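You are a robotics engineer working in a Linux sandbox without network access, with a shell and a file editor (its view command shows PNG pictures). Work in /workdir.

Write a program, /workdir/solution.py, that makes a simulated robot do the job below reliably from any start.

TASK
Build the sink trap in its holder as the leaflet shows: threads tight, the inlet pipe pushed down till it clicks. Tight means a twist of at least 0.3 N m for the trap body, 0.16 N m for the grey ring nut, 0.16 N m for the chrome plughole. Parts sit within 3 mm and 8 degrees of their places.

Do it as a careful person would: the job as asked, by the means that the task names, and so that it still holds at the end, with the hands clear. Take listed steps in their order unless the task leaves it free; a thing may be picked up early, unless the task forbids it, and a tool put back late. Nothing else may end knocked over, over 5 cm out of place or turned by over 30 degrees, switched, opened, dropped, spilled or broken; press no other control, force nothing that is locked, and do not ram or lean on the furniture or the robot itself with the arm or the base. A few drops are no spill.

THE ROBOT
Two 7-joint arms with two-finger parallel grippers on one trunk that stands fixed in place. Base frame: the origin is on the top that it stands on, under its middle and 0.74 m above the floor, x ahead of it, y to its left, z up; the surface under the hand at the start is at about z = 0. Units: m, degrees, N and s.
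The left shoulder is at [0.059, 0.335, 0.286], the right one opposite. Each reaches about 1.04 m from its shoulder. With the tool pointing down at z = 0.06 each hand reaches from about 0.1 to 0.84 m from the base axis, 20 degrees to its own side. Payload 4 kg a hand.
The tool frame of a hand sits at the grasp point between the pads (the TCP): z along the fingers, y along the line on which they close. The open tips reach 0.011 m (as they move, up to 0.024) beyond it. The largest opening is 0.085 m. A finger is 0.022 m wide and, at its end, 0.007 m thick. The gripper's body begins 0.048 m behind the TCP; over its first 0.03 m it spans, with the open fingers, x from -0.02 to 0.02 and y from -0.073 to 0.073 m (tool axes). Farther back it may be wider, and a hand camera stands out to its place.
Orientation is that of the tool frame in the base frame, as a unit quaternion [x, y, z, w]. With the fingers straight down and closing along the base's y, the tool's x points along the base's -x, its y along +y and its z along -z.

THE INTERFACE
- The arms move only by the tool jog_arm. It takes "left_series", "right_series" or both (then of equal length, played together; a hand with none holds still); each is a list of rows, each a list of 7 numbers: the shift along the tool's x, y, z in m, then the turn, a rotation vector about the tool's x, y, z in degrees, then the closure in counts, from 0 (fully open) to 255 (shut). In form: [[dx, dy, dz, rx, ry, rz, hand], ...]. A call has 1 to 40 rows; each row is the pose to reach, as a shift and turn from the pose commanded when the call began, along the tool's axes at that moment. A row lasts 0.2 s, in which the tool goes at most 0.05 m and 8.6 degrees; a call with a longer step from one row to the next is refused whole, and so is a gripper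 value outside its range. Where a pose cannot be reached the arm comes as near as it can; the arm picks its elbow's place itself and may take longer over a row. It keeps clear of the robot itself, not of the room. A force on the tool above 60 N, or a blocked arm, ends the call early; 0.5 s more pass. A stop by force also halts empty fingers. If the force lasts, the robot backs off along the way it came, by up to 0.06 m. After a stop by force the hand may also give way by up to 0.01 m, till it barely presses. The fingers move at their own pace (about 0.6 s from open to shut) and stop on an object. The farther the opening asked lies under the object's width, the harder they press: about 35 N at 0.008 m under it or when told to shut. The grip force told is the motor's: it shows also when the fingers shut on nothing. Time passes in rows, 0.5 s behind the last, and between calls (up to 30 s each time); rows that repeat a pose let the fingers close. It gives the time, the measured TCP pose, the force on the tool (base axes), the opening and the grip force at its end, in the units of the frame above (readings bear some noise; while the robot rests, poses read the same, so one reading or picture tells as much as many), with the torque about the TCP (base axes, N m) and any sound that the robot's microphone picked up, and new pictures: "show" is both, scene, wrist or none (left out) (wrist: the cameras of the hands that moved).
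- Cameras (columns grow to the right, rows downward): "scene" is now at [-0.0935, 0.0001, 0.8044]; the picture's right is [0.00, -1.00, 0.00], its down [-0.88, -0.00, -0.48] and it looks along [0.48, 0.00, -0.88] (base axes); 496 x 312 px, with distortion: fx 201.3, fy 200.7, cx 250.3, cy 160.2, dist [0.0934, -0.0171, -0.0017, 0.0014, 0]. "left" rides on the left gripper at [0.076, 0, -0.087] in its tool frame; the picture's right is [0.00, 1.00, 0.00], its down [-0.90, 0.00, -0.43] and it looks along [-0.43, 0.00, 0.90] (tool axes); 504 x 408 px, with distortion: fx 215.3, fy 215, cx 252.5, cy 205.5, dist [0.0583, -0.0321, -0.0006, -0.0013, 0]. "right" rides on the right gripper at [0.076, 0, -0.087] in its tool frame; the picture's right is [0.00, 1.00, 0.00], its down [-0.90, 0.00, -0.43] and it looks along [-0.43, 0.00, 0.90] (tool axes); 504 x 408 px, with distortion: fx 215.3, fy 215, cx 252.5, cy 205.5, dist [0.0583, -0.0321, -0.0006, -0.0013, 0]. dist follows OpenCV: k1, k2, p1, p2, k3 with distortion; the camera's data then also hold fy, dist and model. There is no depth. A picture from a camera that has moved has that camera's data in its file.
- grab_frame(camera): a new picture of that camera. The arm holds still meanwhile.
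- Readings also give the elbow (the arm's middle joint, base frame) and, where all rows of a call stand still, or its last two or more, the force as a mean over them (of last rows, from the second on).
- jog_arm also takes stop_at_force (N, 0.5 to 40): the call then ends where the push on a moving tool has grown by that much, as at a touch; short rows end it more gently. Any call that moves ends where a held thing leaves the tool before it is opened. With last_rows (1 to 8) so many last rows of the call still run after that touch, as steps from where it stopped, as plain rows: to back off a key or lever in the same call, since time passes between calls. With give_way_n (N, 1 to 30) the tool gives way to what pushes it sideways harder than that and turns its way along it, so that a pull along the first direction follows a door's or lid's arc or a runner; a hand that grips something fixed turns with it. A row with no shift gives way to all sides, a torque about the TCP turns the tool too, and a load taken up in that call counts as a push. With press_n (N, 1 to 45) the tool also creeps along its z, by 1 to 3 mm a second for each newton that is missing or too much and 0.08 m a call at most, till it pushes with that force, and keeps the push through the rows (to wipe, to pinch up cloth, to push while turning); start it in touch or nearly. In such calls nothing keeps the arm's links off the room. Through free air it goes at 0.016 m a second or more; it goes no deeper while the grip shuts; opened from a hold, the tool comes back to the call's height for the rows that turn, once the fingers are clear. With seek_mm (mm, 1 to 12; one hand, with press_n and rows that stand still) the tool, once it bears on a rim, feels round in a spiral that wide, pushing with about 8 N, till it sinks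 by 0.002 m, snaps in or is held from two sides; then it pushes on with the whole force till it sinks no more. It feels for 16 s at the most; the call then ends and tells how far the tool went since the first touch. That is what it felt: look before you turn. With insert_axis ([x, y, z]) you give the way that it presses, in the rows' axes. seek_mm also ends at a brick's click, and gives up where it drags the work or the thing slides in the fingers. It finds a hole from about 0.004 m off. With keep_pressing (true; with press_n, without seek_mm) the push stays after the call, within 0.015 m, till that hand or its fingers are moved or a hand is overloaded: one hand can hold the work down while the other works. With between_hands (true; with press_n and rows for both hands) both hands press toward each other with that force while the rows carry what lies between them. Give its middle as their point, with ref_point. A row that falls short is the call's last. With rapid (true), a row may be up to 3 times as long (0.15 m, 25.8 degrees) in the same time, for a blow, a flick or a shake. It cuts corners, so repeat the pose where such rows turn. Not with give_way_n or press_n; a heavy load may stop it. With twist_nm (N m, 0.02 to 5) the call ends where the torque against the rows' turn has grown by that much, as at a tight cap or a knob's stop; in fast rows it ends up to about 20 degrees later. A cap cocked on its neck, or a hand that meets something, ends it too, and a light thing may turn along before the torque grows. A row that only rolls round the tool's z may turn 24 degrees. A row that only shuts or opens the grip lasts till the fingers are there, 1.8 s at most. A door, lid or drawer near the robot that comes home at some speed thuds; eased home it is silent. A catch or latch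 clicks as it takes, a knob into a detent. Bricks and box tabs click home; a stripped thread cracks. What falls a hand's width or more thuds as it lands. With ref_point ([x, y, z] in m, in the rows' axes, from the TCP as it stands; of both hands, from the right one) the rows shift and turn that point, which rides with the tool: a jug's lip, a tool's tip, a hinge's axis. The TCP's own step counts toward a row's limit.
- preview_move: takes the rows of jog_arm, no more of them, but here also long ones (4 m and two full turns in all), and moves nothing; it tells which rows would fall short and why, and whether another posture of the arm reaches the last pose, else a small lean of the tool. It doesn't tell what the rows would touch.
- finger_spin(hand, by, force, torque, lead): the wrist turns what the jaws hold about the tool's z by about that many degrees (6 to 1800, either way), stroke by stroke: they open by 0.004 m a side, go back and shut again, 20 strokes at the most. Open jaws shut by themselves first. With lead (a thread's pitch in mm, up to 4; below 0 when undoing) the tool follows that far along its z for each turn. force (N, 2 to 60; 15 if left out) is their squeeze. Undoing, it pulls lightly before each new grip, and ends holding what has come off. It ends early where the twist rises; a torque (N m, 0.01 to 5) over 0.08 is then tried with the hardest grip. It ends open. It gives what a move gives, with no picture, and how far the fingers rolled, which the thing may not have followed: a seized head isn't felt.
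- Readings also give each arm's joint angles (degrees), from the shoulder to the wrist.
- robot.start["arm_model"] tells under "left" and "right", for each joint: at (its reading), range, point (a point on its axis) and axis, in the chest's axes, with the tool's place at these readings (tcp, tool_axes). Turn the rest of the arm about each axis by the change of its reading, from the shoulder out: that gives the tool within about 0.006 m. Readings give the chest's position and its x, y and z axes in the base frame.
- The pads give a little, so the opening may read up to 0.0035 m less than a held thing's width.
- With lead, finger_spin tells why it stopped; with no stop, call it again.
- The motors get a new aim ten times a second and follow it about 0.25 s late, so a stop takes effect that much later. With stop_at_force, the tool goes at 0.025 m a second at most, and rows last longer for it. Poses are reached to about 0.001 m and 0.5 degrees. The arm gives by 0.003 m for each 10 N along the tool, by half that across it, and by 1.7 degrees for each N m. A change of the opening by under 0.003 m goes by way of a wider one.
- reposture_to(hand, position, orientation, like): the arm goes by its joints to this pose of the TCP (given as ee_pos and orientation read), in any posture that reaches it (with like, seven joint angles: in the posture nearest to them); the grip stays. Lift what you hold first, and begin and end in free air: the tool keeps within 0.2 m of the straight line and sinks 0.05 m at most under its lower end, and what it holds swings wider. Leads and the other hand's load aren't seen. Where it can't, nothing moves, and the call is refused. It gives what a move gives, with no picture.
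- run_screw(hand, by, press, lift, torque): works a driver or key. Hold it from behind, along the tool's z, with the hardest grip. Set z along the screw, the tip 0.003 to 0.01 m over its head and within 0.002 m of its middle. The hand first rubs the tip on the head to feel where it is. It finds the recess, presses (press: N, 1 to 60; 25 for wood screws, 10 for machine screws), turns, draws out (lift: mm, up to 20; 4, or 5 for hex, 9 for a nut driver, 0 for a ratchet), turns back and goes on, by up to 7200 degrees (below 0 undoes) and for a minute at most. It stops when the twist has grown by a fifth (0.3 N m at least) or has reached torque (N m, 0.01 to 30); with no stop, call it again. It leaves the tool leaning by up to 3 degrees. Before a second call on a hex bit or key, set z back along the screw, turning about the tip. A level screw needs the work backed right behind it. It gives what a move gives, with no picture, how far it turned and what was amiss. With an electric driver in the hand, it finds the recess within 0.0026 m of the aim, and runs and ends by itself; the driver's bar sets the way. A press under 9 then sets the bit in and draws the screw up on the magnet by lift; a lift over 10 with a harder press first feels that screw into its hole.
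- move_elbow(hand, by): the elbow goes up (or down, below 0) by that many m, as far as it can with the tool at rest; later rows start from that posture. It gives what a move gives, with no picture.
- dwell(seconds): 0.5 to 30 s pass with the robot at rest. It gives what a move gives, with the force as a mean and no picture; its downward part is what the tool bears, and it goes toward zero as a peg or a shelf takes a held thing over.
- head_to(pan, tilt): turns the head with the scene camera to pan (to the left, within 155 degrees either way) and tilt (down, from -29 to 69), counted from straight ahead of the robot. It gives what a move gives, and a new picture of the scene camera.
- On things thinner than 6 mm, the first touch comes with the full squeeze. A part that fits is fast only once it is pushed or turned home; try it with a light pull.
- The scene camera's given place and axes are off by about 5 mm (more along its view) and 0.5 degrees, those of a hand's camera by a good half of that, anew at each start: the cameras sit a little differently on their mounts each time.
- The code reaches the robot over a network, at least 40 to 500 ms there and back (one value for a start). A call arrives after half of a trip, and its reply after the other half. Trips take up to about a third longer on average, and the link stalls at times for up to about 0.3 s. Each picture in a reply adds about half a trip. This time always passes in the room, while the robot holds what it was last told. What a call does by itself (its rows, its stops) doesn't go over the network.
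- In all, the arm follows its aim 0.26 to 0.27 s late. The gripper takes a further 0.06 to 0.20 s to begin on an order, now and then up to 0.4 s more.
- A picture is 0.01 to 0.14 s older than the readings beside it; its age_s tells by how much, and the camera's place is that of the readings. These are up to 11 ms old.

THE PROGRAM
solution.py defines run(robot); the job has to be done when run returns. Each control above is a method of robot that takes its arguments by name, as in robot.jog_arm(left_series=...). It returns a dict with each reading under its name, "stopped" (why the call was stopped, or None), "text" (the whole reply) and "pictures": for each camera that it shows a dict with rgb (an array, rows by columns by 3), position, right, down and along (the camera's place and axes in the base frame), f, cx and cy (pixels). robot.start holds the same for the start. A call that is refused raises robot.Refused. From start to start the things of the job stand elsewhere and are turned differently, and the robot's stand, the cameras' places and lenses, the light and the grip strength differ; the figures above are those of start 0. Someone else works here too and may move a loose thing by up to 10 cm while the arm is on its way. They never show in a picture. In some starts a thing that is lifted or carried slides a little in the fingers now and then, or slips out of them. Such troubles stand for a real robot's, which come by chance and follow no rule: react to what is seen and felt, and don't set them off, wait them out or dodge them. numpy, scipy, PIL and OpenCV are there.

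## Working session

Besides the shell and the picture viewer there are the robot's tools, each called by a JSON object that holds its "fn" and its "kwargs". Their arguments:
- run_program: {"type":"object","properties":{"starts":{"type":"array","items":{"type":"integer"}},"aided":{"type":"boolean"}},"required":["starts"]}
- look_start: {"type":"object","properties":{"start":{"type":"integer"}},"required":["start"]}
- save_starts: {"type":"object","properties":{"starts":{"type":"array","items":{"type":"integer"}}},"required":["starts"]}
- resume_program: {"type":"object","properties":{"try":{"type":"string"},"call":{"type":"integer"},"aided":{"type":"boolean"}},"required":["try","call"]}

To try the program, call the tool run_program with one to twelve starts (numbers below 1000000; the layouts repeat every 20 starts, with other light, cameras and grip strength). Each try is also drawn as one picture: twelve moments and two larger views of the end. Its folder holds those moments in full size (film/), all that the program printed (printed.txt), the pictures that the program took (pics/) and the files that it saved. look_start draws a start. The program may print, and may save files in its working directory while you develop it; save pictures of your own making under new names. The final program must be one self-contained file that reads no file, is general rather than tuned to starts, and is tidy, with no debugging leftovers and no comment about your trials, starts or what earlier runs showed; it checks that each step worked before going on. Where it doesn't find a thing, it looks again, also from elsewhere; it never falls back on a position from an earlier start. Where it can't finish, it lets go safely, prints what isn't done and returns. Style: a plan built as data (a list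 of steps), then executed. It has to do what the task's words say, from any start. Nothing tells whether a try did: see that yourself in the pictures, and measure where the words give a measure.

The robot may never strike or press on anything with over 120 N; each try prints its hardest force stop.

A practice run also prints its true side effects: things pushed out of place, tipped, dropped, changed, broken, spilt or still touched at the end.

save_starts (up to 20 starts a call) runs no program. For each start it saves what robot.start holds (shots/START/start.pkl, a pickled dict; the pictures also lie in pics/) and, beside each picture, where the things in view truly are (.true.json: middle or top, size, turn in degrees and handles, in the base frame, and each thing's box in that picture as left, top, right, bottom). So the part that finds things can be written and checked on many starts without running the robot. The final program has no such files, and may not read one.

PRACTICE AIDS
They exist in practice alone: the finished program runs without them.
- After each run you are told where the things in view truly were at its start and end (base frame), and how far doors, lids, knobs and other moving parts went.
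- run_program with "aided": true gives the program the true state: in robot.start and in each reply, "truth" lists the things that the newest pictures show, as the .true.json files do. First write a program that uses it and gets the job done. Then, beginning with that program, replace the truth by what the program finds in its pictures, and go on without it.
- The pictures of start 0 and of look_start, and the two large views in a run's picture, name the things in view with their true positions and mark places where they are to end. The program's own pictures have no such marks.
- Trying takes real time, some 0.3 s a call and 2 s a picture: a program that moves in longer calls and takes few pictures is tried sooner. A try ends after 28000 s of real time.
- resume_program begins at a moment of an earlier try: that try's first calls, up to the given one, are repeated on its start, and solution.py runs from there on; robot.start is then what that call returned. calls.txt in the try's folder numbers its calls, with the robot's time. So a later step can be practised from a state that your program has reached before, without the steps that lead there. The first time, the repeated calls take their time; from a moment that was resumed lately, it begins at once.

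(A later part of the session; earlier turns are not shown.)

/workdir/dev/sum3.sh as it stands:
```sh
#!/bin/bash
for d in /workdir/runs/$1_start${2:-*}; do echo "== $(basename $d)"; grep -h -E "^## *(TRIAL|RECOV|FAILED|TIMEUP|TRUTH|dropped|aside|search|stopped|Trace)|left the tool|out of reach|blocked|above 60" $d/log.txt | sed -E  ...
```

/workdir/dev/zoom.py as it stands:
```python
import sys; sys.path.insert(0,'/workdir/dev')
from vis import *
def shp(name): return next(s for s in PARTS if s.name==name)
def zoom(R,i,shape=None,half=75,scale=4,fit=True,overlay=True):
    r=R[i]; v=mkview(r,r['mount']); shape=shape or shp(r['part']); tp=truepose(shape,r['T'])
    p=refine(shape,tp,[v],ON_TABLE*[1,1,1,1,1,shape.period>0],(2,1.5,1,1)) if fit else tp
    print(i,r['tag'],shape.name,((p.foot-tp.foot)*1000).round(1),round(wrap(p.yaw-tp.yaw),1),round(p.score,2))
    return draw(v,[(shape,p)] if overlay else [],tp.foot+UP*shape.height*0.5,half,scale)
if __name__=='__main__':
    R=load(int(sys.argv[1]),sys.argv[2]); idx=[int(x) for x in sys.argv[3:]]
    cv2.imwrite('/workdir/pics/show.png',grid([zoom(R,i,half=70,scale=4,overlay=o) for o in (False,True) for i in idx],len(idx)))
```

{"fn": "run_program", "kwargs": {"starts": [20,22,23,24,25,29,30,31], "aided": true}}

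```text
start 20: the program ran to its end; ended at 1248 s after 473 calls; force stops 0; side effects: none; picture: runs/036_start20/film.png
truly, at the start (base frame, m): trap bottom middle [0.401, 0.115, 0.026], turned -4.0 degrees; black sealing ring middle [0.26, 0.038, 0.012], turned -116.0 degrees; red seal middle [0.243, 0.147, 0.006], turned -42.0 degrees; blue stopper middle [0.349, -0.192, 0.014], turned 151.0 degrees; trap body middle [0.488, 0.224, 0.036], turned -7.0 degrees; grey ring nut middle [0.272, -0.132, 0.009], turned -175.0 degrees; inlet pipe middle [0.179, -0.251, 0.036], turned 103.0 degrees; chrome plughole middle [0.268, -0.226, 0.014], turned -169.0 degrees; trap leaflet middle [0.593, -0.127, 0.133], turned -93.0 degrees; cross handle middle [0.368, 0.54, 0.142], turned -90.0 degrees; brass tap head middle [0.368, 0.54, 0.111], turned -90.0 degrees; red scrap tray middle [0.298, 0.36, 0.009], turned -90.0 degrees; tap leaflet middle [0.631, 0.52, 0.133], turned -90.0 degrees; seal rest middle [0.26, 0.038, 0.005], turned -116.0 degrees
truly, at the end (base frame, m): trap bottom middle [0.331, 0.176, 0.026], turned 28.0 degrees; black sealing ring middle [0.26, 0.038, 0.012], turned -116.0 degrees; red seal middle [0.242, 0.147, 0.006], turned -42.0 degrees; blue stopper middle [0.381, -0.348, 0.014], turned 50.0 degrees; trap body middle [0.479, 0.212, 0.036], turned 99.0 degrees; grey ring nut middle [0.272, -0.132, 0.009], turned -175.0 degrees; inlet pipe middle [0.181, -0.049, 0.036], turned -62.0 degrees; chrome plughole middle [0.381, -0.226, 0.014], turned -141.0 degrees; cross handle middle [0.368, 0.54, 0.142], turned -90.0 degrees; brass tap head middle [0.368, 0.54, 0.111], turned -90.0 degrees; dark peg middle [0.258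, -0.618, 0.065], turned -90.0 degrees; pale dowel middle [0.208, -0.618, 0.049], turned -90.0 degrees; pale dowel middle [0.258, -0.568, 0.049], turned -90.0 degrees; pale dowel middle [0.208, -0.568, 0.049], turned -90.0 degrees; pale dowel middle [0.158, -0.618, 0.049], turned -90.0 degrees; pale dowel middle [0.158, -0.568, 0.049], turned -90.0 degrees

start 22: the program ran to its end; ended at 1089 s after 347 calls; force stops 0; side effects: none; picture: runs/036_start22/film.png
truly, at the start (base frame, m): trap bottom middle [0.24, -0.005, 0.026], turned -61.0 degrees; black sealing ring middle [0.307, 0.116, 0.012], turned -113.0 degrees; red seal middle [0.251, 0.25, 0.006], turned 127.0 degrees; blue stopper middle [0.169, -0.222, 0.014], turned -20.0 degrees; trap body middle [0.462, 0.202, 0.036], turned 130.0 degrees; grey ring nut middle [0.437, 0.079, 0.009], turned -72.0 degrees; inlet pipe middle [0.421, -0.195, 0.036], turned 72.0 degrees; chrome plughole middle [0.306, -0.138, 0.014], turned 151.0 degrees; cross handle middle [0.368, 0.54, 0.142], turned -90.0 degrees; trap leaflet middle [0.631, -0.044, 0.133], turned -90.0 degrees; brass tap head middle [0.368, 0.54, 0.111], turned -90.0 degrees; red scrap tray middle [0.298, 0.36, 0.009], turned -90.0 degrees; tap leaflet middle [0.631, 0.52, 0.133], turned -90.0 degrees; seal rest middle [0.307, 0.116, 0.005], turned -113.0 degrees
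truly, at the end (base frame, m): trap bottom middle [0.356, -0.324, 0.026], turned -56.0 degrees; black sealing ring middle [0.307, 0.116, 0.012], turned -113.0 degrees; red seal middle [0.251, 0.25, 0.006], turned 127.0 degrees; blue stopper middle [0.169, -0.222, 0.014], turned -20.0 degrees; trap body middle [0.462, 0.202, 0.036], turned 130.0 degrees; grey ring nut middle [0.156, 0.053, 0.009], turned -73.0 degrees; inlet pipe middle [0.421, -0.195, 0.036], turned 72.0 degrees; chrome plughole middle [0.306, -0.138, 0.014], turned 151.0 degrees; cross handle middle [0.368, 0.54, 0.142], turned -90.0 degrees; brass tap head middle [0.368, 0.54, 0.111], turned -90.0 degrees; dark peg middle [0.258, -0.618, 0.065], turned -90.0 degrees; pale dowel middle [0.208, -0.618, 0.049], turned -90.0 degrees; pale dowel middle [0.258, -0.568, 0.049], turned -90.0 degrees; pale dowel middle [0.208, -0.568, 0.049], turned -90.0 degrees; pale dowel middle [0.158, -0.618, 0.049], turned -90.0 degrees; pale dowel middle [0.158, -0.568, 0.049], turned -90.0 degrees

start 23: the program ran to its end; ended at 1078 s after 416 calls; force stops 0; side effects: none; picture: runs/036_start23/film.png
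truly, at the start (base frame, m): trap bottom middle [0.255, -0.258, 0.026], turned -80.0 degrees; black sealing ring middle [0.32, 0.018, 0.012], turned -119.0 degrees; red seal middle [0.373, 0.117, 0.006], turned 158.0 degrees; blue stopper middle [0.258, -0.129, 0.014], turned 97.0 degrees; trap body middle [0.134, 0.027, 0.036], turned -127.0 degrees; grey ring nut middle [0.369, -0.367, 0.009], turned 171.0 degrees; inlet pipe middle [0.409, -0.253, 0.036], turned -49.0 degrees; chrome plughole middle [0.451, 0.001, 0.014], turned 89.0 degrees; trap leaflet middle [0.628, -0.214, 0.133], turned -90.0 degrees; seal rest middle [0.32, 0.018, 0.005], turned -119.0 degrees; tap leaflet middle [0.632, 0.42, 0.133], turned -90.0 degrees; red scrap tray middle [0.298, 0.26, 0.009], turned -90.0 degrees; cross handle middle [0.368, 0.44, 0.142], turned -90.0 degrees; brass tap head middle [0.368, 0.44, 0.111], turned -90.0 degrees; pale dowel middle [0.258, -0.668, 0.049], turned -90.0 degrees
truly, at the end (base frame, m): trap bottom middle [0.355, -0.3, 0.026], turned 86.0 degrees; black sealing ring middle [0.32, 0.018, 0.012], turned -119.0 degrees; red seal middle [0.324, 0.13, 0.006], turned 129.0 degrees; blue stopper middle [0.21, -0.082, 0.014], turned 86.0 degrees; trap body middle [0.134, 0.027, 0.036], turned -127.0 degrees; grey ring nut middle [0.501, -0.309, 0.009], turned 95.0 degrees; inlet pipe middle [0.405, -0.399, 0.036], turned -111.0 degrees; chrome plughole middle [0.423, -0.035, 0.014], turned 100.0 degrees; cross handle middle [0.368, 0.44, 0.142], turned -90.0 degrees; dark peg middle [0.258, -0.718, 0.065], turned -90.0 degrees; pale dowel middle [0.258, -0.668, 0.049], turned -90.0 degrees; pale dowel middle [0.208, -0.668, 0.049], turned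 -90.0 degrees; pale dowel middle [0.158, -0.668, 0.049], turned -90.0 degrees; pale dowel middle [0.208, -0.718, 0.049], turned -90.0 degrees; brass tap head middle [0.368, 0.44, 0.111], turned -90.0 degrees; pale dowel middle [0.158, -0.718, 0.049], turned -90.0 degrees

start 24: the program ran to its end; ended at 1191 s after 400 calls; force stops 0; side effects: none; picture: runs/036_start24/film.png
truly, at the start (base frame, m): trap bottom middle [0.267, -0.034, 0.026], turned 48.0 degrees; black sealing ring middle [0.277, 0.11, 0.012], turned -108.0 degrees; red seal middle [0.221, 0.262, 0.006], turned 129.0 degrees; blue stopper middle [0.3, -0.292, 0.014], turned -20.0 degrees; trap body middle [0.394, 0.122, 0.036], turned 164.0 degrees; grey ring nut middle [0.429, -0.16, 0.009], turned 34.0 degrees; inlet pipe middle [0.418, -0.256, 0.036], turned -48.0 degrees; chrome plughole middle [0.174, 0.048, 0.014], turned 79.0 degrees; trap leaflet middle [0.627, -0.051, 0.133], turned -90.0 degrees; cross handle middle [0.368, 0.54, 0.142], turned -90.0 degrees; red scrap tray middle [0.298, 0.36, 0.009], turned -90.0 degrees; seal rest middle [0.277, 0.11, 0.005], turned -108.0 degrees; tap leaflet middle [0.631, 0.52, 0.133], turned -90.0 degrees; brass tap head middle [0.368, 0.54, 0.111], turned -90.0 degrees
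truly, at the end (base frame, m): trap bottom middle [0.386, 0.158, 0.026], turned -16.0 degrees; black sealing ring middle [0.273, 0.12, 0.012], turned -91.0 degrees; red seal middle [0.292, 0.229, 0.006], turned 123.0 degrees; blue stopper middle [0.3, -0.292, 0.014], turned -20.0 degrees; trap body middle [0.442, 0.229, 0.036], turned 19.0 degrees; grey ring nut middle [0.417, -0.185, 0.009], turned 30.0 degrees; inlet pipe middle [0.456, -0.35, 0.036], turned -103.0 degrees; chrome plughole middle [0.174, 0.048, 0.014], turned 79.0 degrees; cross handle middle [0.368, 0.54, 0.142], turned -90.0 degrees; brass tap head middle [0.368, 0.54, 0.111], turned -90.0 degrees; dark peg middle [0.258, -0.618, 0.065], turned -90.0 degrees; pale dowel middle [0.208, -0.618, 0.049], turned -90.0 degrees; pale dowel middle [0.258, -0.568, 0.049], turned -90.0 degrees; pale dowel middle [0.208, -0.568, 0.049], turned -90.0 degrees; pale dowel middle [0.158, -0.618, 0.049], turned -90.0 degrees; pale dowel middle [0.158, -0.568, 0.049], turned -90.0 degrees

start 25: the program ran to its end; ended at 1048 s after 425 calls; force stops 0; side effects: none; picture: runs/036_start25/film.png
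truly, at the start (base frame, m): trap bottom middle [0.231, -0.194, 0.026], turned 131.0 degrees; black sealing ring middle [0.333, 0.064, 0.012], turned -57.0 degrees; red seal middle [0.18, -0.027, 0.006], turned -55.0 degrees; blue stopper middle [0.388, -0.328, 0.014], turned 23.0 degrees; trap body middle [0.455, 0.193, 0.036], turned -77.0 degrees; grey ring nut middle [0.472, -0.053, 0.009], turned 127.0 degrees; inlet pipe middle [0.383, -0.212, 0.036], turned -19.0 degrees; chrome plughole middle [0.349, -0.456, 0.014], turned -111.0 degrees; seal rest middle [0.333, 0.064, 0.005], turned -57.0 degrees; trap leaflet middle [0.632, -0.14, 0.133], turned -91.0 degrees; red scrap tray middle [0.298, 0.26, 0.009], turned -90.0 degrees; pale dowel middle [0.258, -0.668, 0.049], turned -90.0 degrees; cross handle middle [0.368, 0.44, 0.142], turned -90.0 degrees; brass tap head middle [0.368, 0.44, 0.111], turned -90.0 degrees; pale dowel middle [0.208, -0.668, 0.049], turned -90.0 degrees; dark peg middle [0.258, -0.718, 0.065], turned -90.0 degrees
truly, at the end (base frame, m): trap bottom middle [0.229, 0.099, 0.026], turned -138.0 degrees; black sealing ring middle [0.333, 0.064, 0.012], turned -57.0 degrees; red seal middle [0.16, 0.007, 0.006], turned -61.0 degrees; blue stopper middle [0.395, -0.329, 0.014], turned 25.0 degrees; trap body middle [0.469, 0.16, 0.036], turned 89.0 degrees; grey ring nut middle [0.463, 0.004, 0.009], turned 112.0 degrees; inlet pipe middle [0.383, -0.212, 0.036], turned -19.0 degrees; chrome plughole middle [0.48, -0.399, 0.014], turned -93.0 degrees; cross handle middle [0.368, 0.44, 0.142], turned -90.0 degrees; dark peg middle [0.258, -0.718, 0.065], turned -90.0 degrees; pale dowel middle [0.258, -0.668, 0.049], turned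 -90.0 degrees; pale dowel middle [0.208, -0.668, 0.049], turned -90.0 degrees; pale dowel middle [0.158, -0.668, 0.049], turned -90.0 degrees; pale dowel middle [0.208, -0.718, 0.049], turned -90.0 degrees; brass tap head middle [0.368, 0.44, 0.111], turned -90.0 degrees; pale dowel middle [0.158, -0.718, 0.049], turned -90.0 degrees

start 29: the program ran to its end; ended at 1085 s after 428 calls; force stops 0; side effects: none; picture: runs/036_start29/film.png
truly, at the start (base frame, m): trap bottom middle [0.228, 0.002, 0.026], turned 122.0 degrees; black sealing ring middle [0.335, 0.105, 0.012], turned -123.0 degrees; red seal middle [0.46, 0.232, 0.006], turned 135.0 degrees; blue stopper middle [0.118, -0.135, 0.014], turned -98.0 degrees; trap body middle [0.455, 0.084, 0.036], turned 150.0 degrees; grey ring nut middle [0.272, -0.188, 0.009], turned 79.0 degrees; inlet pipe middle [0.149, -0.265, 0.036], turned 50.0 degrees; chrome plughole middle [0.381, -0.219, 0.014], turned 53.0 degrees; trap leaflet middle [0.627, -0.036, 0.133], turned -91.0 degrees; seal rest middle [0.335, 0.105, 0.005], turned -123.0 degrees; red scrap tray middle [0.298, 0.36, 0.009], turned -90.0 degrees; cross handle middle [0.368, 0.54, 0.142], turned -90.0 degrees; brass tap head middle [0.368, 0.54, 0.111], turned -90.0 degrees
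truly, at the end (base frame, m): trap bottom middle [0.071, 0.099, 0.026], turned -110.0 degrees; black sealing ring middle [0.335, 0.105, 0.012], turned -123.0 degrees; red seal middle [0.441, 0.191, 0.006], turned -121.0 degrees; blue stopper middle [0.118, -0.135, 0.014], turned -98.0 degrees; trap body middle [0.455, 0.084, 0.036], turned 150.0 degrees; grey ring nut middle [0.243, -0.15, 0.009], turned 83.0 degrees; inlet pipe middle [0.379, -0.224, 0.036], turned -177.0 degrees; chrome plughole middle [0.481, -0.351, 0.014], turned 15.0 degrees; cross handle middle [0.368, 0.54, 0.142], turned -90.0 degrees; brass tap head middle [0.368, 0.54, 0.111], turned -90.0 degrees; dark peg middle [0.258, -0.618, 0.065], turned -90.0 degrees; pale dowel middle [0.208, -0.618, 0.049], turned -90.0 degrees; pale dowel middle [0.258, -0.568, 0.049], turned -90.0 degrees; pale dowel middle [0.208, -0.568, 0.049], turned -90.0 degrees; pale dowel middle [0.158, -0.618, 0.049], turned -90.0 degrees; pale dowel middle [0.158, -0.568, 0.049], turned -90.0 degrees

start 30: the program ran to its end; ended at 1055 s after 458 calls; force stops 0; side effects: none; picture: runs/036_start30/film.png
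truly, at the start (base frame, m): trap bottom middle [0.409, 0.196, 0.026], turned -72.0 degrees; black sealing ring middle [0.221, 0.026, 0.012], turned -100.0 degrees; red seal middle [0.306, 0.052, 0.006], turned -79.0 degrees; blue stopper middle [0.357, -0.225, 0.014], turned 70.0 degrees; trap body middle [0.304, 0.17, 0.036], turned 99.0 degrees; grey ring nut middle [0.288, -0.299, 0.009], turned -88.0 degrees; inlet pipe middle [0.247, -0.059, 0.036], turned -146.0 degrees; chrome plughole middle [0.375, -0.334, 0.014], turned 150.0 degrees; cross handle middle [0.368, 0.49, 0.142], turned -90.0 degrees; trap leaflet middle [0.611, -0.176, 0.133], turned -88.0 degrees; brass tap head middle [0.368, 0.49, 0.111], turned -90.0 degrees; red scrap tray middle [0.298, 0.31, 0.009], turned -90.0 degrees; tap leaflet middle [0.632, 0.47, 0.133], turned -90.0 degrees; seal rest middle [0.221, 0.026, 0.005], turned -100.0 degrees
truly, at the end (base frame, m): trap bottom middle [0.24, 0.069, 0.026], turned -115.0 degrees; black sealing ring middle [0.217, 0.016, 0.012], turned -110.0 degrees; red seal middle [0.428, 0.265, 0.006], turned -76.0 degrees; blue stopper middle [0.341, -0.23, 0.014], turned 52.0 degrees; trap body middle [0.294, 0.169, 0.036], turned 93.0 degrees; grey ring nut middle [0.225, -0.093, 0.009], turned -55.0 degrees; inlet pipe middle [0.481, 0.15, 0.036], turned -129.0 degrees; chrome plughole middle [0.404, -0.4, 0.014], turned 42.0 degrees; cross handle middle [0.368, 0.49, 0.142], turned -90.0 degrees; dark peg middle [0.258, -0.668, 0.065], turned -90.0 degrees; pale dowel middle [0.258, -0.618, 0.049], turned -90.0 degrees; brass tap head middle [0.368, 0.49, 0.111], turned -90.0 degrees; pale dowel middle [0.208, -0.618, 0.049], turned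 -90.0 degrees; pale dowel middle [0.208, -0.668, 0.049], turned -90.0 degrees; pale dowel middle [0.158, -0.618, 0.049], turned -90.0 degrees; pale dowel middle [0.158, -0.668, 0.049], turned -90.0 degrees

start 31: the program ran to its end; ended at 61 s after 32 calls; force stops 0; side effects: none; picture: runs/036_start31/film.png
truly, at the start (base frame, m): trap bottom middle [0.368, 0.266, 0.026], turned 152.0 degrees; black sealing ring middle [0.338, 0.149, 0.012], turned -77.0 degrees; red seal middle [0.144, -0.042, 0.006], turned 89.0 degrees; blue stopper middle [0.146, 0.064, 0.014], turned 173.0 degrees; trap body middle [0.243, 0.251, 0.036], turned -109.0 degrees; grey ring nut middle [0.419, -0.13, 0.009], turned 140.0 degrees; inlet pipe middle [0.29, -0.108, 0.036], turned 146.0 degrees; chrome plughole middle [0.313, -0.225, 0.014], turned 171.0 degrees; tap leaflet middle [0.581, 0.57, 0.133], turned -90.0 degrees; cross handle middle [0.318, 0.59, 0.142], turned -90.0 degrees; trap leaflet middle [0.582, 0.02, 0.133], turned -90.0 degrees; brass tap head middle [0.318, 0.59, 0.111], turned -90.0 degrees; red scrap tray middle [0.248, 0.41, 0.009], turned -90.0 degrees; seal rest middle [0.338, 0.149, 0.005], turned -77.0 degrees
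truly, at the end (base frame, m): trap bottom middle [0.368, 0.266, 0.026], turned 152.0 degrees; black sealing ring middle [0.338, 0.149, 0.012], turned -77.0 degrees; red seal middle [0.144, -0.042, 0.006], turned 89.0 degrees; blue stopper middle [0.146, 0.064, 0.014], turned 173.0 degrees; trap body middle [0.243, 0.251, 0.036], turned -109.0 degrees; grey ring nut middle [0.419, -0.13, 0.009], turned 140.0 degrees; inlet pipe middle [0.29, -0.108, 0.036], turned 146.0 degrees; chrome plughole middle [0.313, -0.225, 0.014], turned 171.0 degrees; seal rest middle [0.338, 0.149, 0.005], turned -77.0 degrees; cross handle middle [0.318, 0.59, 0.142], turned -90.0 degrees; trap leaflet middle [0.582, 0.02, 0.133], turned -90.0 degrees; brass tap head middle [0.318, 0.59, 0.111], turned -90.0 degrees; red scrap tray middle [0.248, 0.41, 0.009], turned -90.0 degrees; tap leaflet middle [0.581, 0.57, 0.133], turned -90.0 degrees
Traceback (most recent call last):
  File "solution.py", line 1649, in run
    try: _run(Spy(robot))
         ~~~~^^^^^^^^^^^^
  File "solution.py", line 1548, in run
    action(job, *arguments)
    ~~~~~~^^^^^^^^^^^^^^^^^
  File "solution.py", line 1029, in survey
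    close = [view for arm in reversed(self.arms) for view in self.measure_holder(arm, rough[HOLDER])]
                                                             ~~~~~~~~~~~~~~~~~~~^^^^^^^^^^^^^^^^^^^^
  File "solution.py", line 1013, in measure_holder
    start = likeliest(refine(HOLDER, upright(rough.foot, rough.yaw + turn), views, ON_TABLE, (8, 5, 3, 3, 2, 2))
  File "solution.py", line 436, in likeliest
    return max(poses, key=lambda pose: pose.score)
  File "solution.py", line 1013, in <genexpr>
    start = likeliest(refine(HOLDER, upright(rough.foot, rough.yaw + turn), views, ON_TABLE, (8, 5, 3, 3, 2, 2))
                      ~~~~~~^^^^^^^^^^^^^^^^^^^^^^^^^^^^^^^^^^^^^^^^^^^^^^^^^^^^^^^^^^^^^^^^^^^^^^^^^^^^^^^^^^^^
  File "solution.py", line 361, in refine
    points, normals, _ = outline(shape, pose, view)
                         ~~~~~~~^^^^^^^^^^^^^^^^^^^
  File "solution.py", line 316, in outline
    borders = [border(shape.pieces, pose, view)] + [border(mark, pose, view, hole=True) for mark in marks]
               ~~~~~~^^^^^^^^^^^^^^^^^^^^^^^^^^
  File "solution.py", line 298, in border
    share = ((along - ends[side]) / lengths[side])[:, None]
                                    ~~~~~~~^^^^^^
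IndexError: index 4 is out of bounds for axis 0 with size 4
```

```bash
cd /workdir && dev/sum3.sh 036 | sed -E 's/[0-9]+ trials[^|]*out of reach[^|]*\|//g' | cut -c1-1100
```

```text
== 036_start20
|TRIAL blue stopper 96.5|search [0.439 -0.136 0.014] 134 52 0.84|TRUTH ([0.438, -0.135, 0.013], 134, 108.0)|aside [0.379 -0.341 0.02 ] 100 -75 -127|search [0.382 -0.348 0.014] 0 0 0.89|TRUTH ([0.381, -0.347, 0.014], 0, 50.0)|RECOVERED True ([0.381, -0.348, 0.044], 1, 50.0)
TRIAL chrome plughole 305.6|search [0.167 0.032 0.014] 180 0 0.66|TRUTH ([0.166, 0.032, 0.014], 180, -93.0)|aside [0.375 -0.217 0.029] 120 -75 0|search [0.39 -0.232 0.023] 63 -73 0.57|TRUTH ([0.389, -0.231, 0.023], 63, -168.0)|aside [0.371 -0.218 0.029] 140 -63 -111|search [0.381 -0.227 0.014] 0 0 0.75|TRUTH ([0.38, -0.226, 0.014], 0, -141.0)|RECOVERED True ([0.379, -0.226, 0.044], 0, -141.0)
TRIAL inlet pipe 607.1|search [0.317 -0.062 0.032] 104 -141 0.74|TRUTH ([0.317, -0.062, 0.032], 104, -42.0)|aside [0.187 -0.039 0.066] 60 -74 -97|search [0.181 -0.049 0.036] 0 0 0.8|TRUTH ([0.18, -0.049, 0.036], 0, -63.0)|RECOVERED True ([0.181, -0.049, 0.066], 0, -62.0)
TRIAL trap bottom 800.9|search [0.189 0.216 0.026] 0 0 0.7|TRUTH ([0.188, 0.215, 0.026], 0, 47.0)|aside [0.328 0.172 0.048] 240 -10 -2|search [0.331 0.176 0.026] 0 0 0.68|TRUTH ([0.33, 0.176, 0.026], 0, 28.0)|RECOVERED True ([0.331, 0.176, 0.056], 0, 28.0)
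TRIAL trap body 983.9|search [0.416 0.167 0.029] 93 -118 0.74|TRUTH ([0.428, 0.161, 0.026], 93, -28.0)|aside [0.47 0.196 0.073] 200 -63 77|search [0.482 0.199 0.036] 0 0 0.7|TRUTH ([0.479, 0.213, 0.036], 0, 99.0)|RECOVERED True ([0.479, 0.214, 0.066], 0, 99.0)|
== 036_start22
|TRIAL trap bottom 107.7|search [0.18 0.118 0.026] 180 18 0.75|TRUTH ([0.181, 0.118, 0.026], 180, 109.0)|aside [0.176 -0.057 0.032] 60 -75 -93|search [0.17 -0.081 0.029] 90 -117 0.66|TRUTH ([0.17, -0.081, 0.029], 90, 154.0)|aside [0.348 -0.316 0.033] 130 -75 27|search [0.356 -0.325 0.026] 0 0 0.77|TRUTH ([0.356, -0.325, 0.026], 0, -56.0)|RECOVERED True ([0.357, -0.325, 0.055], 0, -56.0)
TRIAL grey ring nut 493.5|search [0.374 0.242 0.009] 180 0 0.72|TRUTH ([0.374, 0.243, 0.009], 180, 103.0)|aside [0.183 0.005 0.031] 60 -75 -105|search [0.148 -0.049 0.009] 180 0 0.62|TRUTH ([0.148, -0.049, 0.009], 180, 118.0)|aside [0.184 -0.045 0.032] 60 -75 -96|search [0.153 -0.095 0.009] 180 0 0.63|TRUTH ([0.153, -0.095, 0.009], 180, 163.0)|aside [0.183 -0.006 0.032] 300 -75 106|search [0.148 0.042 0.009] 180 0 0.62|TRUTH ([0.147, 0.042, 0.009], 180, -140.0)|aside [0.183 -0.006 0.032] 300 -75 106|search [0.147 0.048 0.009] 180 0 0.63|TRUTH ([0.147, 0.048, 0.009], 180, -25.0)|aside [0.183 -0.006 0.032] 300 -75 106|FAILED too many|
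== 036_start23
|TRIAL blue stopper 98.9|search [0.21 -0.083 0.014] 0 0 0.89|TRUTH ([0.21, -0.083, 0.014], 0, 86.0)|RECOVERED True ([0.21, -0.083, 0.043], 1, 86.0)
TRIAL grey ring nut 212.7|search [0.229 -0.32 0.009] 180 0 0.7|TRUTH ([0.229, -0.319, 0.009], 180, -21.0)|search [0.335 -0.291 0.026] 0 0 0.76|TRUTH ([0.335, -0.291, 0.026], 0, -82.0)|aside [0.451 -0.355 0.031] 220 -75 92|search [0.501 -0.31 0.009] 180 0 0.64|TRUTH ([0.501, -0.309, 0.009], 180, 95.0)|FAILED no hand can get at the grey ring nut
TRIAL chrome plughole 429.2|search [0.422 -0.035 0.014] 0 0 0.63|TRUTH ([0.421, -0.034, 0.014], 0, 100.0)|RECOVERED True ([0.423, -0.034, 0.043], 0, 100.0)
TRIAL inlet pipe 523.0|search [0.446 -0.4 0.021] 81 -27 0.67|TRUTH ([0.446, -0.399, 0.021], 81, -108.0)|aside [0.4 -0.388 0.069] 120 -66 -104|search [0.406 -0.398 0.036] 0 0 0.76|TRUTH ([0.406, -0.397, 0.036], 0, -111.0)|RECOVERED True ([0.404, -0.398, 0.065], 0, -111.0)
TRIAL trap bottom 715.9|search [0.3 -0.273 0.029] 89 162 0.69|TRUTH ([0.3, -0.273, 0.029], 90, -109.0)|aside [0.347 -0.292 0.033] 140 -74 42|search [0.354 -0.3 0.026] 0 0 0.8|TRUTH ([0.354, -0.299, 0.026], 0, 86.0)|RECOVERED True ([0.354, -0.302, 0.055], 0, 86.0)
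TRIAL red seal 968.2|search [0.324 0.131 0.005] 0 0 0.96|TRUTH ([0.323, 0.131, 0.006], 0, 129.0)|RECOVERED True ([0.323, 0.13, 0.037], 2, 129.0)|
== 036_start24
|TRIAL red seal 106.4|search [0.292 0.229 0.005] 0 0 0.98|TRUTH ([0.292, 0.229, 0.006], 0, 124.0)|RECOVERED True ([0.292, 0.229, 0.037], 1, 123.0)
TRIAL trap body 240.7|search [0.272 -0.007 0.036] 180 -117 0.74|TRUTH ([0.278, 0.006, 0.036], 180, 63.0)|aside [0.423 0.22 0.054] 210 -75 98|search [0.484 0.259 0.029] 93 -79 0.72|TRUTH ([0.497, 0.262, 0.026], 93, 12.0)|aside [0.424 0.235 0.073] 120 -63 -91|search [0.43 0.224 0.036] 0 0 0.71|TRUTH ([0.443, 0.229, 0.036], 0, 19.0)|RECOVERED True ([0.443, 0.228, 0.066], 0, 19.0)
TRIAL trap bottom 655.5|search [0.242 -0.054 0.026] 0 0 0.79|TRUTH ([0.242, -0.054, 0.026], 0, 58.0)|search [0.387 0.158 0.026] 0 0 0.71|TRUTH ([0.386, 0.158, 0.026], 0, -16.0)|RECOVERED True ([0.386, 0.158, 0.056], 0, -16.0)
TRIAL grey ring nut 853.0|search [0.417 -0.185 0.009] 0 0 0.66|TRUTH ([0.417, -0.185, 0.009], 0, 30.0)|RECOVERED True ([0.417, -0.185, 0.039], 0, 30.0)
TRIAL inlet pipe 970.9|search [0.445 -0.3 0.021] 81 -1 0.69|TRUTH ([0.445, -0.299, 0.021], 81, -85.0)|aside [0.447 -0.34 0.068] 130 -66 -96|search [0.456 -0.35 0.036] 0 0 0.76|TRUTH ([0.456, -0.349, 0.036], 0, -103.0)|RECOVERED True ([0.457, -0.35, 0.065], 0, -103.0)|
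== 036_start25
|TRIAL red seal 95.0|search [0.162 0.007 0.005] 0 0 0.95|TRUTH ([0.163, 0.007, 0.006], 0, -63.0)|RECOVERED True ([0.161, 0.007, 0.038], 3, -61.0)
TRIAL trap bottom 193.7|search [0.257 -0.045 0.029] 90 56 0.76|TRUTH ([0.257, -0.046, 0.029], 90, 146.0)|aside [0.232 0.09 0.033] 280 -75 70|search [0.229 0.101 0.026] 0 0 0.71|TRUTH ([0.229, 0.1, 0.026], 0, -138.0)|RECOVERED True ([0.229, 0.1, 0.058], 0, -138.0)
TRIAL chrome plughole 410.3|search [0.445 -0.391 0.024] 63 26 0.57|TRUTH ([0.446, -0.391, 0.023], 62, -80.0)|aside [0.472 -0.405 0.028] 210 -63 80|search [0.48 -0.399 0.014] 0 0 0.7|TRUTH ([0.48, -0.4, 0.014], 0, -93.0)|RECOVERED True ([0.479, -0.399, 0.044], 0, -93.0)
TRIAL blue stopper 602.6|search [0.395 -0.33 0.014] 0 0 0.9|TRUTH ([0.395, -0.331, 0.014], 0, 25.0)|RECOVERED True ([0.395, -0.329, 0.044], 2, 25.0)
TRIAL grey ring nut 683.5|search [0.463 0.004 0.009] 0 0 0.69|TRUTH ([0.463, 0.003, 0.009], 0, 112.0)|RECOVERED True ([0.463, 0.003, 0.04], 0, 112.0)
TRIAL trap body 765.5|search [0.371 0.151 0.029] 93 172 0.73|TRUTH ([0.369, 0.137, 0.026], 93, -98.0)|aside [0.444 0.147 0.074] 200 -63 -52|search [0.455 0.151 0.036] 0 0 0.71|TRUTH ([0.453, 0.165, 0.036], 0, 100.0)|RECOVERED True ([0.452, 0.165, 0.067], 0, 100.0)|
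== 036_start29
|TRIAL trap bottom 87.8|search [0.072 0.099 0.026] 0 0 0.77|TRUTH ([0.072, 0.099, 0.026], 0, -110.0)|RECOVERED True ([0.071, 0.099, 0.056], 0, -110.0)
TRIAL chrome plughole 227.8|search [0.26 -0.229 0.014] 180 0 0.72|TRUTH ([0.26, -0.229, 0.014], 180, 63.0)|aside [0.473 -0.345 0.028] 140 -75 -84|search [0.484 -0.363 0.023] 64 -27 0.61|TRUTH ([0.484, -0.363, 0.023], 63, 46.0)|search [0.243 -0.15 0.009] 0 0 0.79|TRUTH ([0.243, -0.15, 0.009], 0, 83.0)|aside [0.473 -0.343 0.029] 140 -64 -80|search [0.481 -0.351 0.014] 0 0 0.72|TRUTH ([0.481, -0.35, 0.014], 0, 16.0)|RECOVERED True ([0.481, -0.351, 0.044], 0, 15.0)
TRIAL inlet pipe 562.0|search [0.328 -0.062 0.034] 103 177 0.77|TRUTH ([0.328, -0.063, 0.034], 103, 106.0)|aside [0.369 -0.218 0.066] 150 -73 52|search [0.379 -0.225 0.036] 0 0 0.78|TRUTH ([0.379, -0.225, 0.036], 0, -177.0)|RECOVERED True ([0.379, -0.225, 0.066], 0, -177.0)
TRIAL red seal 760.3|search [0.367 0.242 0.005] 180 -90 0.85|TRUTH ([0.366, 0.242, 0.006], 180, 14.0)|aside [0.415 0.241 0.022] 210 -75 98|search [0.435 0.25 0.021] 78 27 0.91|TRUTH ([0.435, 0.25, 0.021], 78, -78.0)|aside [0.418 0.243 0.02 ] 210 -63 92|search [0.429 0.249 0.005] 0 0 0.93|TRUTH ([0.428, 0.249, 0.006], 0, -119.0)|search [0.441 0.19 0.005] 0 0 0.94|TRUTH ([0.441, 0.19, 0.006], 0, -120.0)|RECOVERED True ([0.441, 0.191, 0.037], 2, -120.0)|
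== 036_start30
|TRIAL trap bottom 92.2|search [0.293 0.154 0.026] 180 15 0.47|TRUTH ([0.244, 0.068, 0.026], 0, -114.0)|FAILED no hand can get at the trap bottom
TRIAL inlet pipe 181.9|search [0.227 -0.078 0.021] 81 -71 0.66|TRUTH ([0.227, -0.078, 0.021], 81, -158.0)|aside [0.474 0.161 0.067] 120 -66 -74|search [0.481 0.149 0.036] 0 0 0.69|TRUTH ([0.481, 0.149, 0.036], 0, -129.0)|RECOVERED True ([0.48, 0.151, 0.066], 0, -129.0)
TRIAL grey ring nut 353.5|search [0.224 -0.093 0.009] 0 0 0.64|TRUTH ([0.224, -0.093, 0.009], 0, -55.0)|RECOVERED True ([0.224, -0.094, 0.038], 0, -55.0)
TRIAL blue stopper 441.7|search [0.341 -0.23 0.014] 0 0 0.89|TRUTH ([0.34, -0.23, 0.014], 0, 52.0)|RECOVERED True ([0.341, -0.229, 0.044], 0, 52.0)
TRIAL chrome plughole 529.6|search [0.293 -0.351 0.014] 180 0 0.71|TRUTH ([0.292, -0.351, 0.014], 180, 81.0)|aside [0.351 -0.368 0.028] 120 -75 -118|search [0.357 -0.389 0.023] 63 -52 0.59|TRUTH ([0.357, -0.39, 0.023], 62, 45.0)|aside [0.399 -0.391 0.028] 120 -63 -102|search [0.406 -0.4 0.014] 0 0 0.78|TRUTH ([0.405, -0.4, 0.014], 0, 42.0)|RECOVERED True ([0.404, -0.4, 0.044], 0, 42.0)
TRIAL red seal 824.4|search [0.307 0.052 0.005] 0 0 0.95|TRUTH ([0.306, 0.052, 0.006], 0, -79.0)|search [0.305 -0.003 0.009] 170 -60 0.87|TRUTH ([0.304, -0.003, 0.009], 171, -55.0)|aside [0.427 0.262 0.023] 260 -75 36|search [0.428 0.264 0.005] 0 0 0.97|TRUTH ([0.428, 0.264, 0.006], 0, -76.0)|RECOVERED True ([0.428, 0.265, 0.037], 1, -76.0)|
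== 036_start31
Traceback (most recent call last):|
```

```bash
cd /workdir && cat runs/036_start31/log.txt | cut -c1-200 | tail -22; cat dev/t5.py
```

```text
  File "solution.py", line 1029, in survey
    close = [view for arm in reversed(self.arms) for view in self.measure_holder(arm, rough[HOLDER])]
                                                             ~~~~~~~~~~~~~~~~~~~^^^^^^^^^^^^^^^^^^^^
  File "solution.py", line 1013, in measure_holder
    start = likeliest(refine(HOLDER, upright(rough.foot, rough.yaw + turn), views, ON_TABLE, (8, 5, 3, 3, 2, 2))
                      for turn in (0, 90))
  File "solution.py", line 436, in likeliest
    return max(poses, key=lambda pose: pose.score)
  File "solution.py", line 1013, in <genexpr>
    start = likeliest(refine(HOLDER, upright(rough.foot, rough.yaw + turn), views, ON_TABLE, (8, 5, 3, 3, 2, 2))
                      ~~~~~~^^^^^^^^^^^^^^^^^^^^^^^^^^^^^^^^^^^^^^^^^^^^^^^^^^^^^^^^^^^^^^^^^^^^^^^^^^^^^^^^^^^^
  File "solution.py", line 361, in refine
    points, normals, _ = outline(shape, pose, view)
                         ~~~~~~~^^^^^^^^^^^^^^^^^^^
  File "solution.py", line 316, in outline
    borders = [border(shape.pieces, pose, view)] + [border(mark, pose, view, hole=True) for mark in marks]
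               ~~~~~~^^^^^^^^^^^^^^^^^^^^^^^^^^
  File "solution.py", line 298, in border
    share = ((along - ends[side]) / lengths[side])[:, None]
                                    ~~~~~~~^^^^^^
IndexError: index 4 is out of bounds for axis 0 with size 4

import sys,time; sys.path.insert(0,'/workdir/dev')
from zoom import *
L=[(31,21),(31,25),(29,20),(29,21),(29,22),(26,30),(26,21),(26,22)]+[(23,s) for s in range(20,30)]
def emulate(run,s):
    R=load(run,s)
    mounts={'left':np.zeros(6),'right':np.zeros(6)}
    ov=[r for r in R if r['tag'] in('survey','survey/overview/look')][:6]
    T={}
    for r in ov: T.update(r['T'])
    vs=[mkview(r,mounts[r['cam']]) for r in ov]
    rough=find_things([HOLDER],vs,count=3).get(HOLDER)
    if rough is None: return None
    hs={}
    for cam in mounts:
        hv=[mkview(r,mounts[cam]) for r in R[:20] if r['cam']==cam and (r['tag']=='holder' or 'measure_holder' in r['tag'])]
        if not hv: continue
        start = max((refine(HOLDER, upright(rough.foot, rough.yaw + turn), hv, ON_TABLE, (8, 5, 3, 3, 2, 2)) for turn in (0, 90)), key=lambda pose: pose.score)
        hs[cam] = refine(HOLDER, start, hv, ON_TABLE, (8, 5, 3, 2, 1.5, 1, 1), mounts[cam])
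    return vs,T,hs
if __name__=='__main__':
  for run,s in L[int(sys.argv[1])::2]:
    e=emulate(run,s)
    if e is None: print(run,s,'NO HOLDER'); continue
    vs,T,hs=e
    t=time.time()
    F=find_things(PARTS,vs,taken=[hs['right'].foot])
    o=[f"{np.linalg.norm((F[sh].foot-truepose(sh,T).foot))*1000:.0f}/{F[sh].score:.2f}" if sh in F and sh.name in T else 'MISS' for sh in PARTS]
    print(run,s,[(round(h.yaw),round(h.score,2)) for h in hs.values()],' '.join(o),round(wrap(F[BODY].yaw-truepose(BODY,T).yaw)) if BODY in F else '',round(time.time()-t,1))
```

```bash
cd /workdir && grep -n -E "^##" runs/036_start30/log.txt | head -14 | sed -E 's/np.float[0-9]*//g; s/array//g' | cut -c1-400; echo; grep -n -B3 -A28 "search grey ring nut \[ 0.501" runs/036_start23/log.txt | sed -E 's/ z\[.*J\[/ J[/' | cut -c1-260
```

```text
34:##    holder right [ 0.3687 -0.0798  0.    ] 0.1 1.0
51:##    holder left [ 0.3679 -0.0794  0.    ] -0.0 1.0
52:##    loose [('d seal', 0.91), ('g ring', 0.79), ('topper', 0.74), ('t pipe', 0.72), ('ughole', 0.7), ('bottom', 0.64), ('p body', 0.63), ('ng nut', 0.61)]
53:## done: find the holder and the parts
54:##    TRIAL trap bottom 92.2
61:##    sight trap bottom 0.73
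67:##    sight trap bottom 0.7
79:##    fallen trap bottom [(([0.24, 0.07, 0.  ]), 0, 0.49), (([0.29, 0.16, 0.  ]), 0, 0.56), (([0.51, 0.01, 0.03]), 90, 0.25), (([0.53, 0.4 , 0.02]), 76, 0.26), (([0.52, 0.31, 0.  ]), 0, 0.0), (([0.3 , 0.18, 0.  ]), 0, 0.0)]
87:##    anyhow trap bottom [(0, 0.0), (76, 0.0), (90, 0.0), (180, 0.47)] [(179, 0.28), (179, 0.29), (6, 0.37), (6, 0.37), (160, 0.33), (160, 0.33)]
88:##    search trap bottom [0.293 0.154 0.026] 180 15 0.47
89:##    TRUTH ([0.244, 0.068, 0.026], 0, -114.0)
90:##    FAILED no hand can get at the trap bottom
92:##    TRIAL inlet pipe 181.9
98:##    sight inlet pipe 0.76

195-165 trials/trial/pick/_search2/search/candidates/look_closely/glide r t417.4 p[0.507, -0.3192, 0.1124] y119.9 J[27, 36, 39, 104, -28, 51, -35] 
196-166 trials/trial/pick/_search2/search/candidates/look_closely/look PIC 52
197-##    anyhow grey ring nut [(0, 0.37), (90, 0.06), (180, 0.64)] [(2, 0.35), (2, 0.35), (179, 0.57), (179, 0.58), (67, 0.2), (66, 0.21), (179, 0.58), (179, 0.58)]
198:##    search grey ring nut [ 0.501 -0.31   0.009] 180 0 0.64
199-##    TRUTH ([0.501, -0.309, 0.009], 180, 95.0)
200-##    FAILED no hand can get at the grey ring nut
201-167 trials/trial/rise/move r t429.2 p[0.5076, -0.3207, 0.3017] y119.9 J[32, 23, 47, 85, -17, 79, -45] 
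202-##    TRIAL chrome plughole 429.2
203-168 trials/trial/pick/take/approach/travel/go/move r t433.9 p[0.4532, 0.0003, 0.2998] y-140.0 J[50, 29, 17, 70, -8, 82, 6] 
204-169 trials/trial/pick/take/approach/can_reach every row is in reach
205-170 trials/trial/pick/take/look PIC 53
206-171 trials/trial/pick/take/move r t436.8 p[0.4492, 0.004, 0.0637] y-140.0 J[50, 44, 15, 92, -14, 47, 11] 
207-172 trials/trial/pick/take/sight/look PIC 54
208-##    sight chrome plughole 0.65
209-173 trials/trial/pick/take/settle/move r t438.3 p[0.4512, 0.0005, 0.0642] y-140.0 J[49, 43, 15, 92, -14, 47, 11] 
210-174 trials/trial/pick/take/move r t440.2 p[0.4508, -0.0021, 0.0384] y-140.1 J[48, 46, 14, 93, -14, 43, 12] 
211-175 trials/trial/pick/take/sight/look PIC 55
212-##    sight chrome plughole 0.66
213-176 trials/trial/pick/take/settle/move r t441.6 p[0.4514, 0.0001, 0.0374] y-140.0 J[48, 46, 14, 93, -14, 43, 12] 
214-177 trials/trial/pick/take/set_fingers r t443.3 p[0.452, -0.0, 0.0376] y-140.0 J[48, 46, 14, 92, -15, 44, 12] 
215-178 trials/trial/pick/take/look PIC 56
216-179 trials/trial/carry/glide r t450.5 p[0.4548, 0.0015, 0.1748] y-130.1 J[48, 46, 15, 65, -7, 85, 15] 
217-180 trials/trial/release/set_fingers r t452.0 p[0.4548, 0.0014, 0.1749] y-130.1 J[48, 46, 15, 65, -7, 85, 15] heard: thud
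218-181 trials/trial/pick/_search2/search/candidates/<lambda>/look_round/rise/move r t453.7 p[0.4543, 0.0032, 0.2999] y-130.1 J[47, 42, 14, 48, -6, 105, 14] 
219-182 trials/trial/pick/_search2/search/candidates/<lambda>/look_round/travel/go/move r t456.8 p[0.4501, -0.0087, 0.3018] y150.2 J[58, 29, 33, 72, -16, 83, -57] 
220-183 trials/trial/pick/_search2/search/candidates/<lambda>/look_round/look PIC 57
221-184 trials/trial/pick/_search2/search/candidates/<lambda>/look_round/travel/go/move r t461.8 p[0.4485, -0.0064, 0.2995] y-69.6 J[41, 28, 3, 72, -1, 81, 72] 
222-185 trials/trial/pick/_search2/search/candidates/<lambda>/look_round/look PIC 58
223-##    fallen chrome plughole [(array([ 0.42, -0.03,  0.  ]), 0, 0.79), (array([ 0.57, -0.17,  0.02]), 63, 0.12), (array([0.38, 0.1 , 0.02]), 63, 0.08)]
224-186 trials/trial/pick/_search2/search/candidates/look_closely/travel/go/move r t465.9 p[0.4199, -0.0254, 0.3007] y-79.7 J[43, 23, 4, 79, -2, 78, 62] 
225-187 trials/trial/pick/_search2/search/candidates/look_closely/glide r t470.4 p[0.4188, -0.0263, 0.1046] y-80.2 J[42, 35, 3, 98, -3, 47, 62] 
226-188 trials/trial/pick/_search2/search/candidates/look_closely/look PIC 59
```

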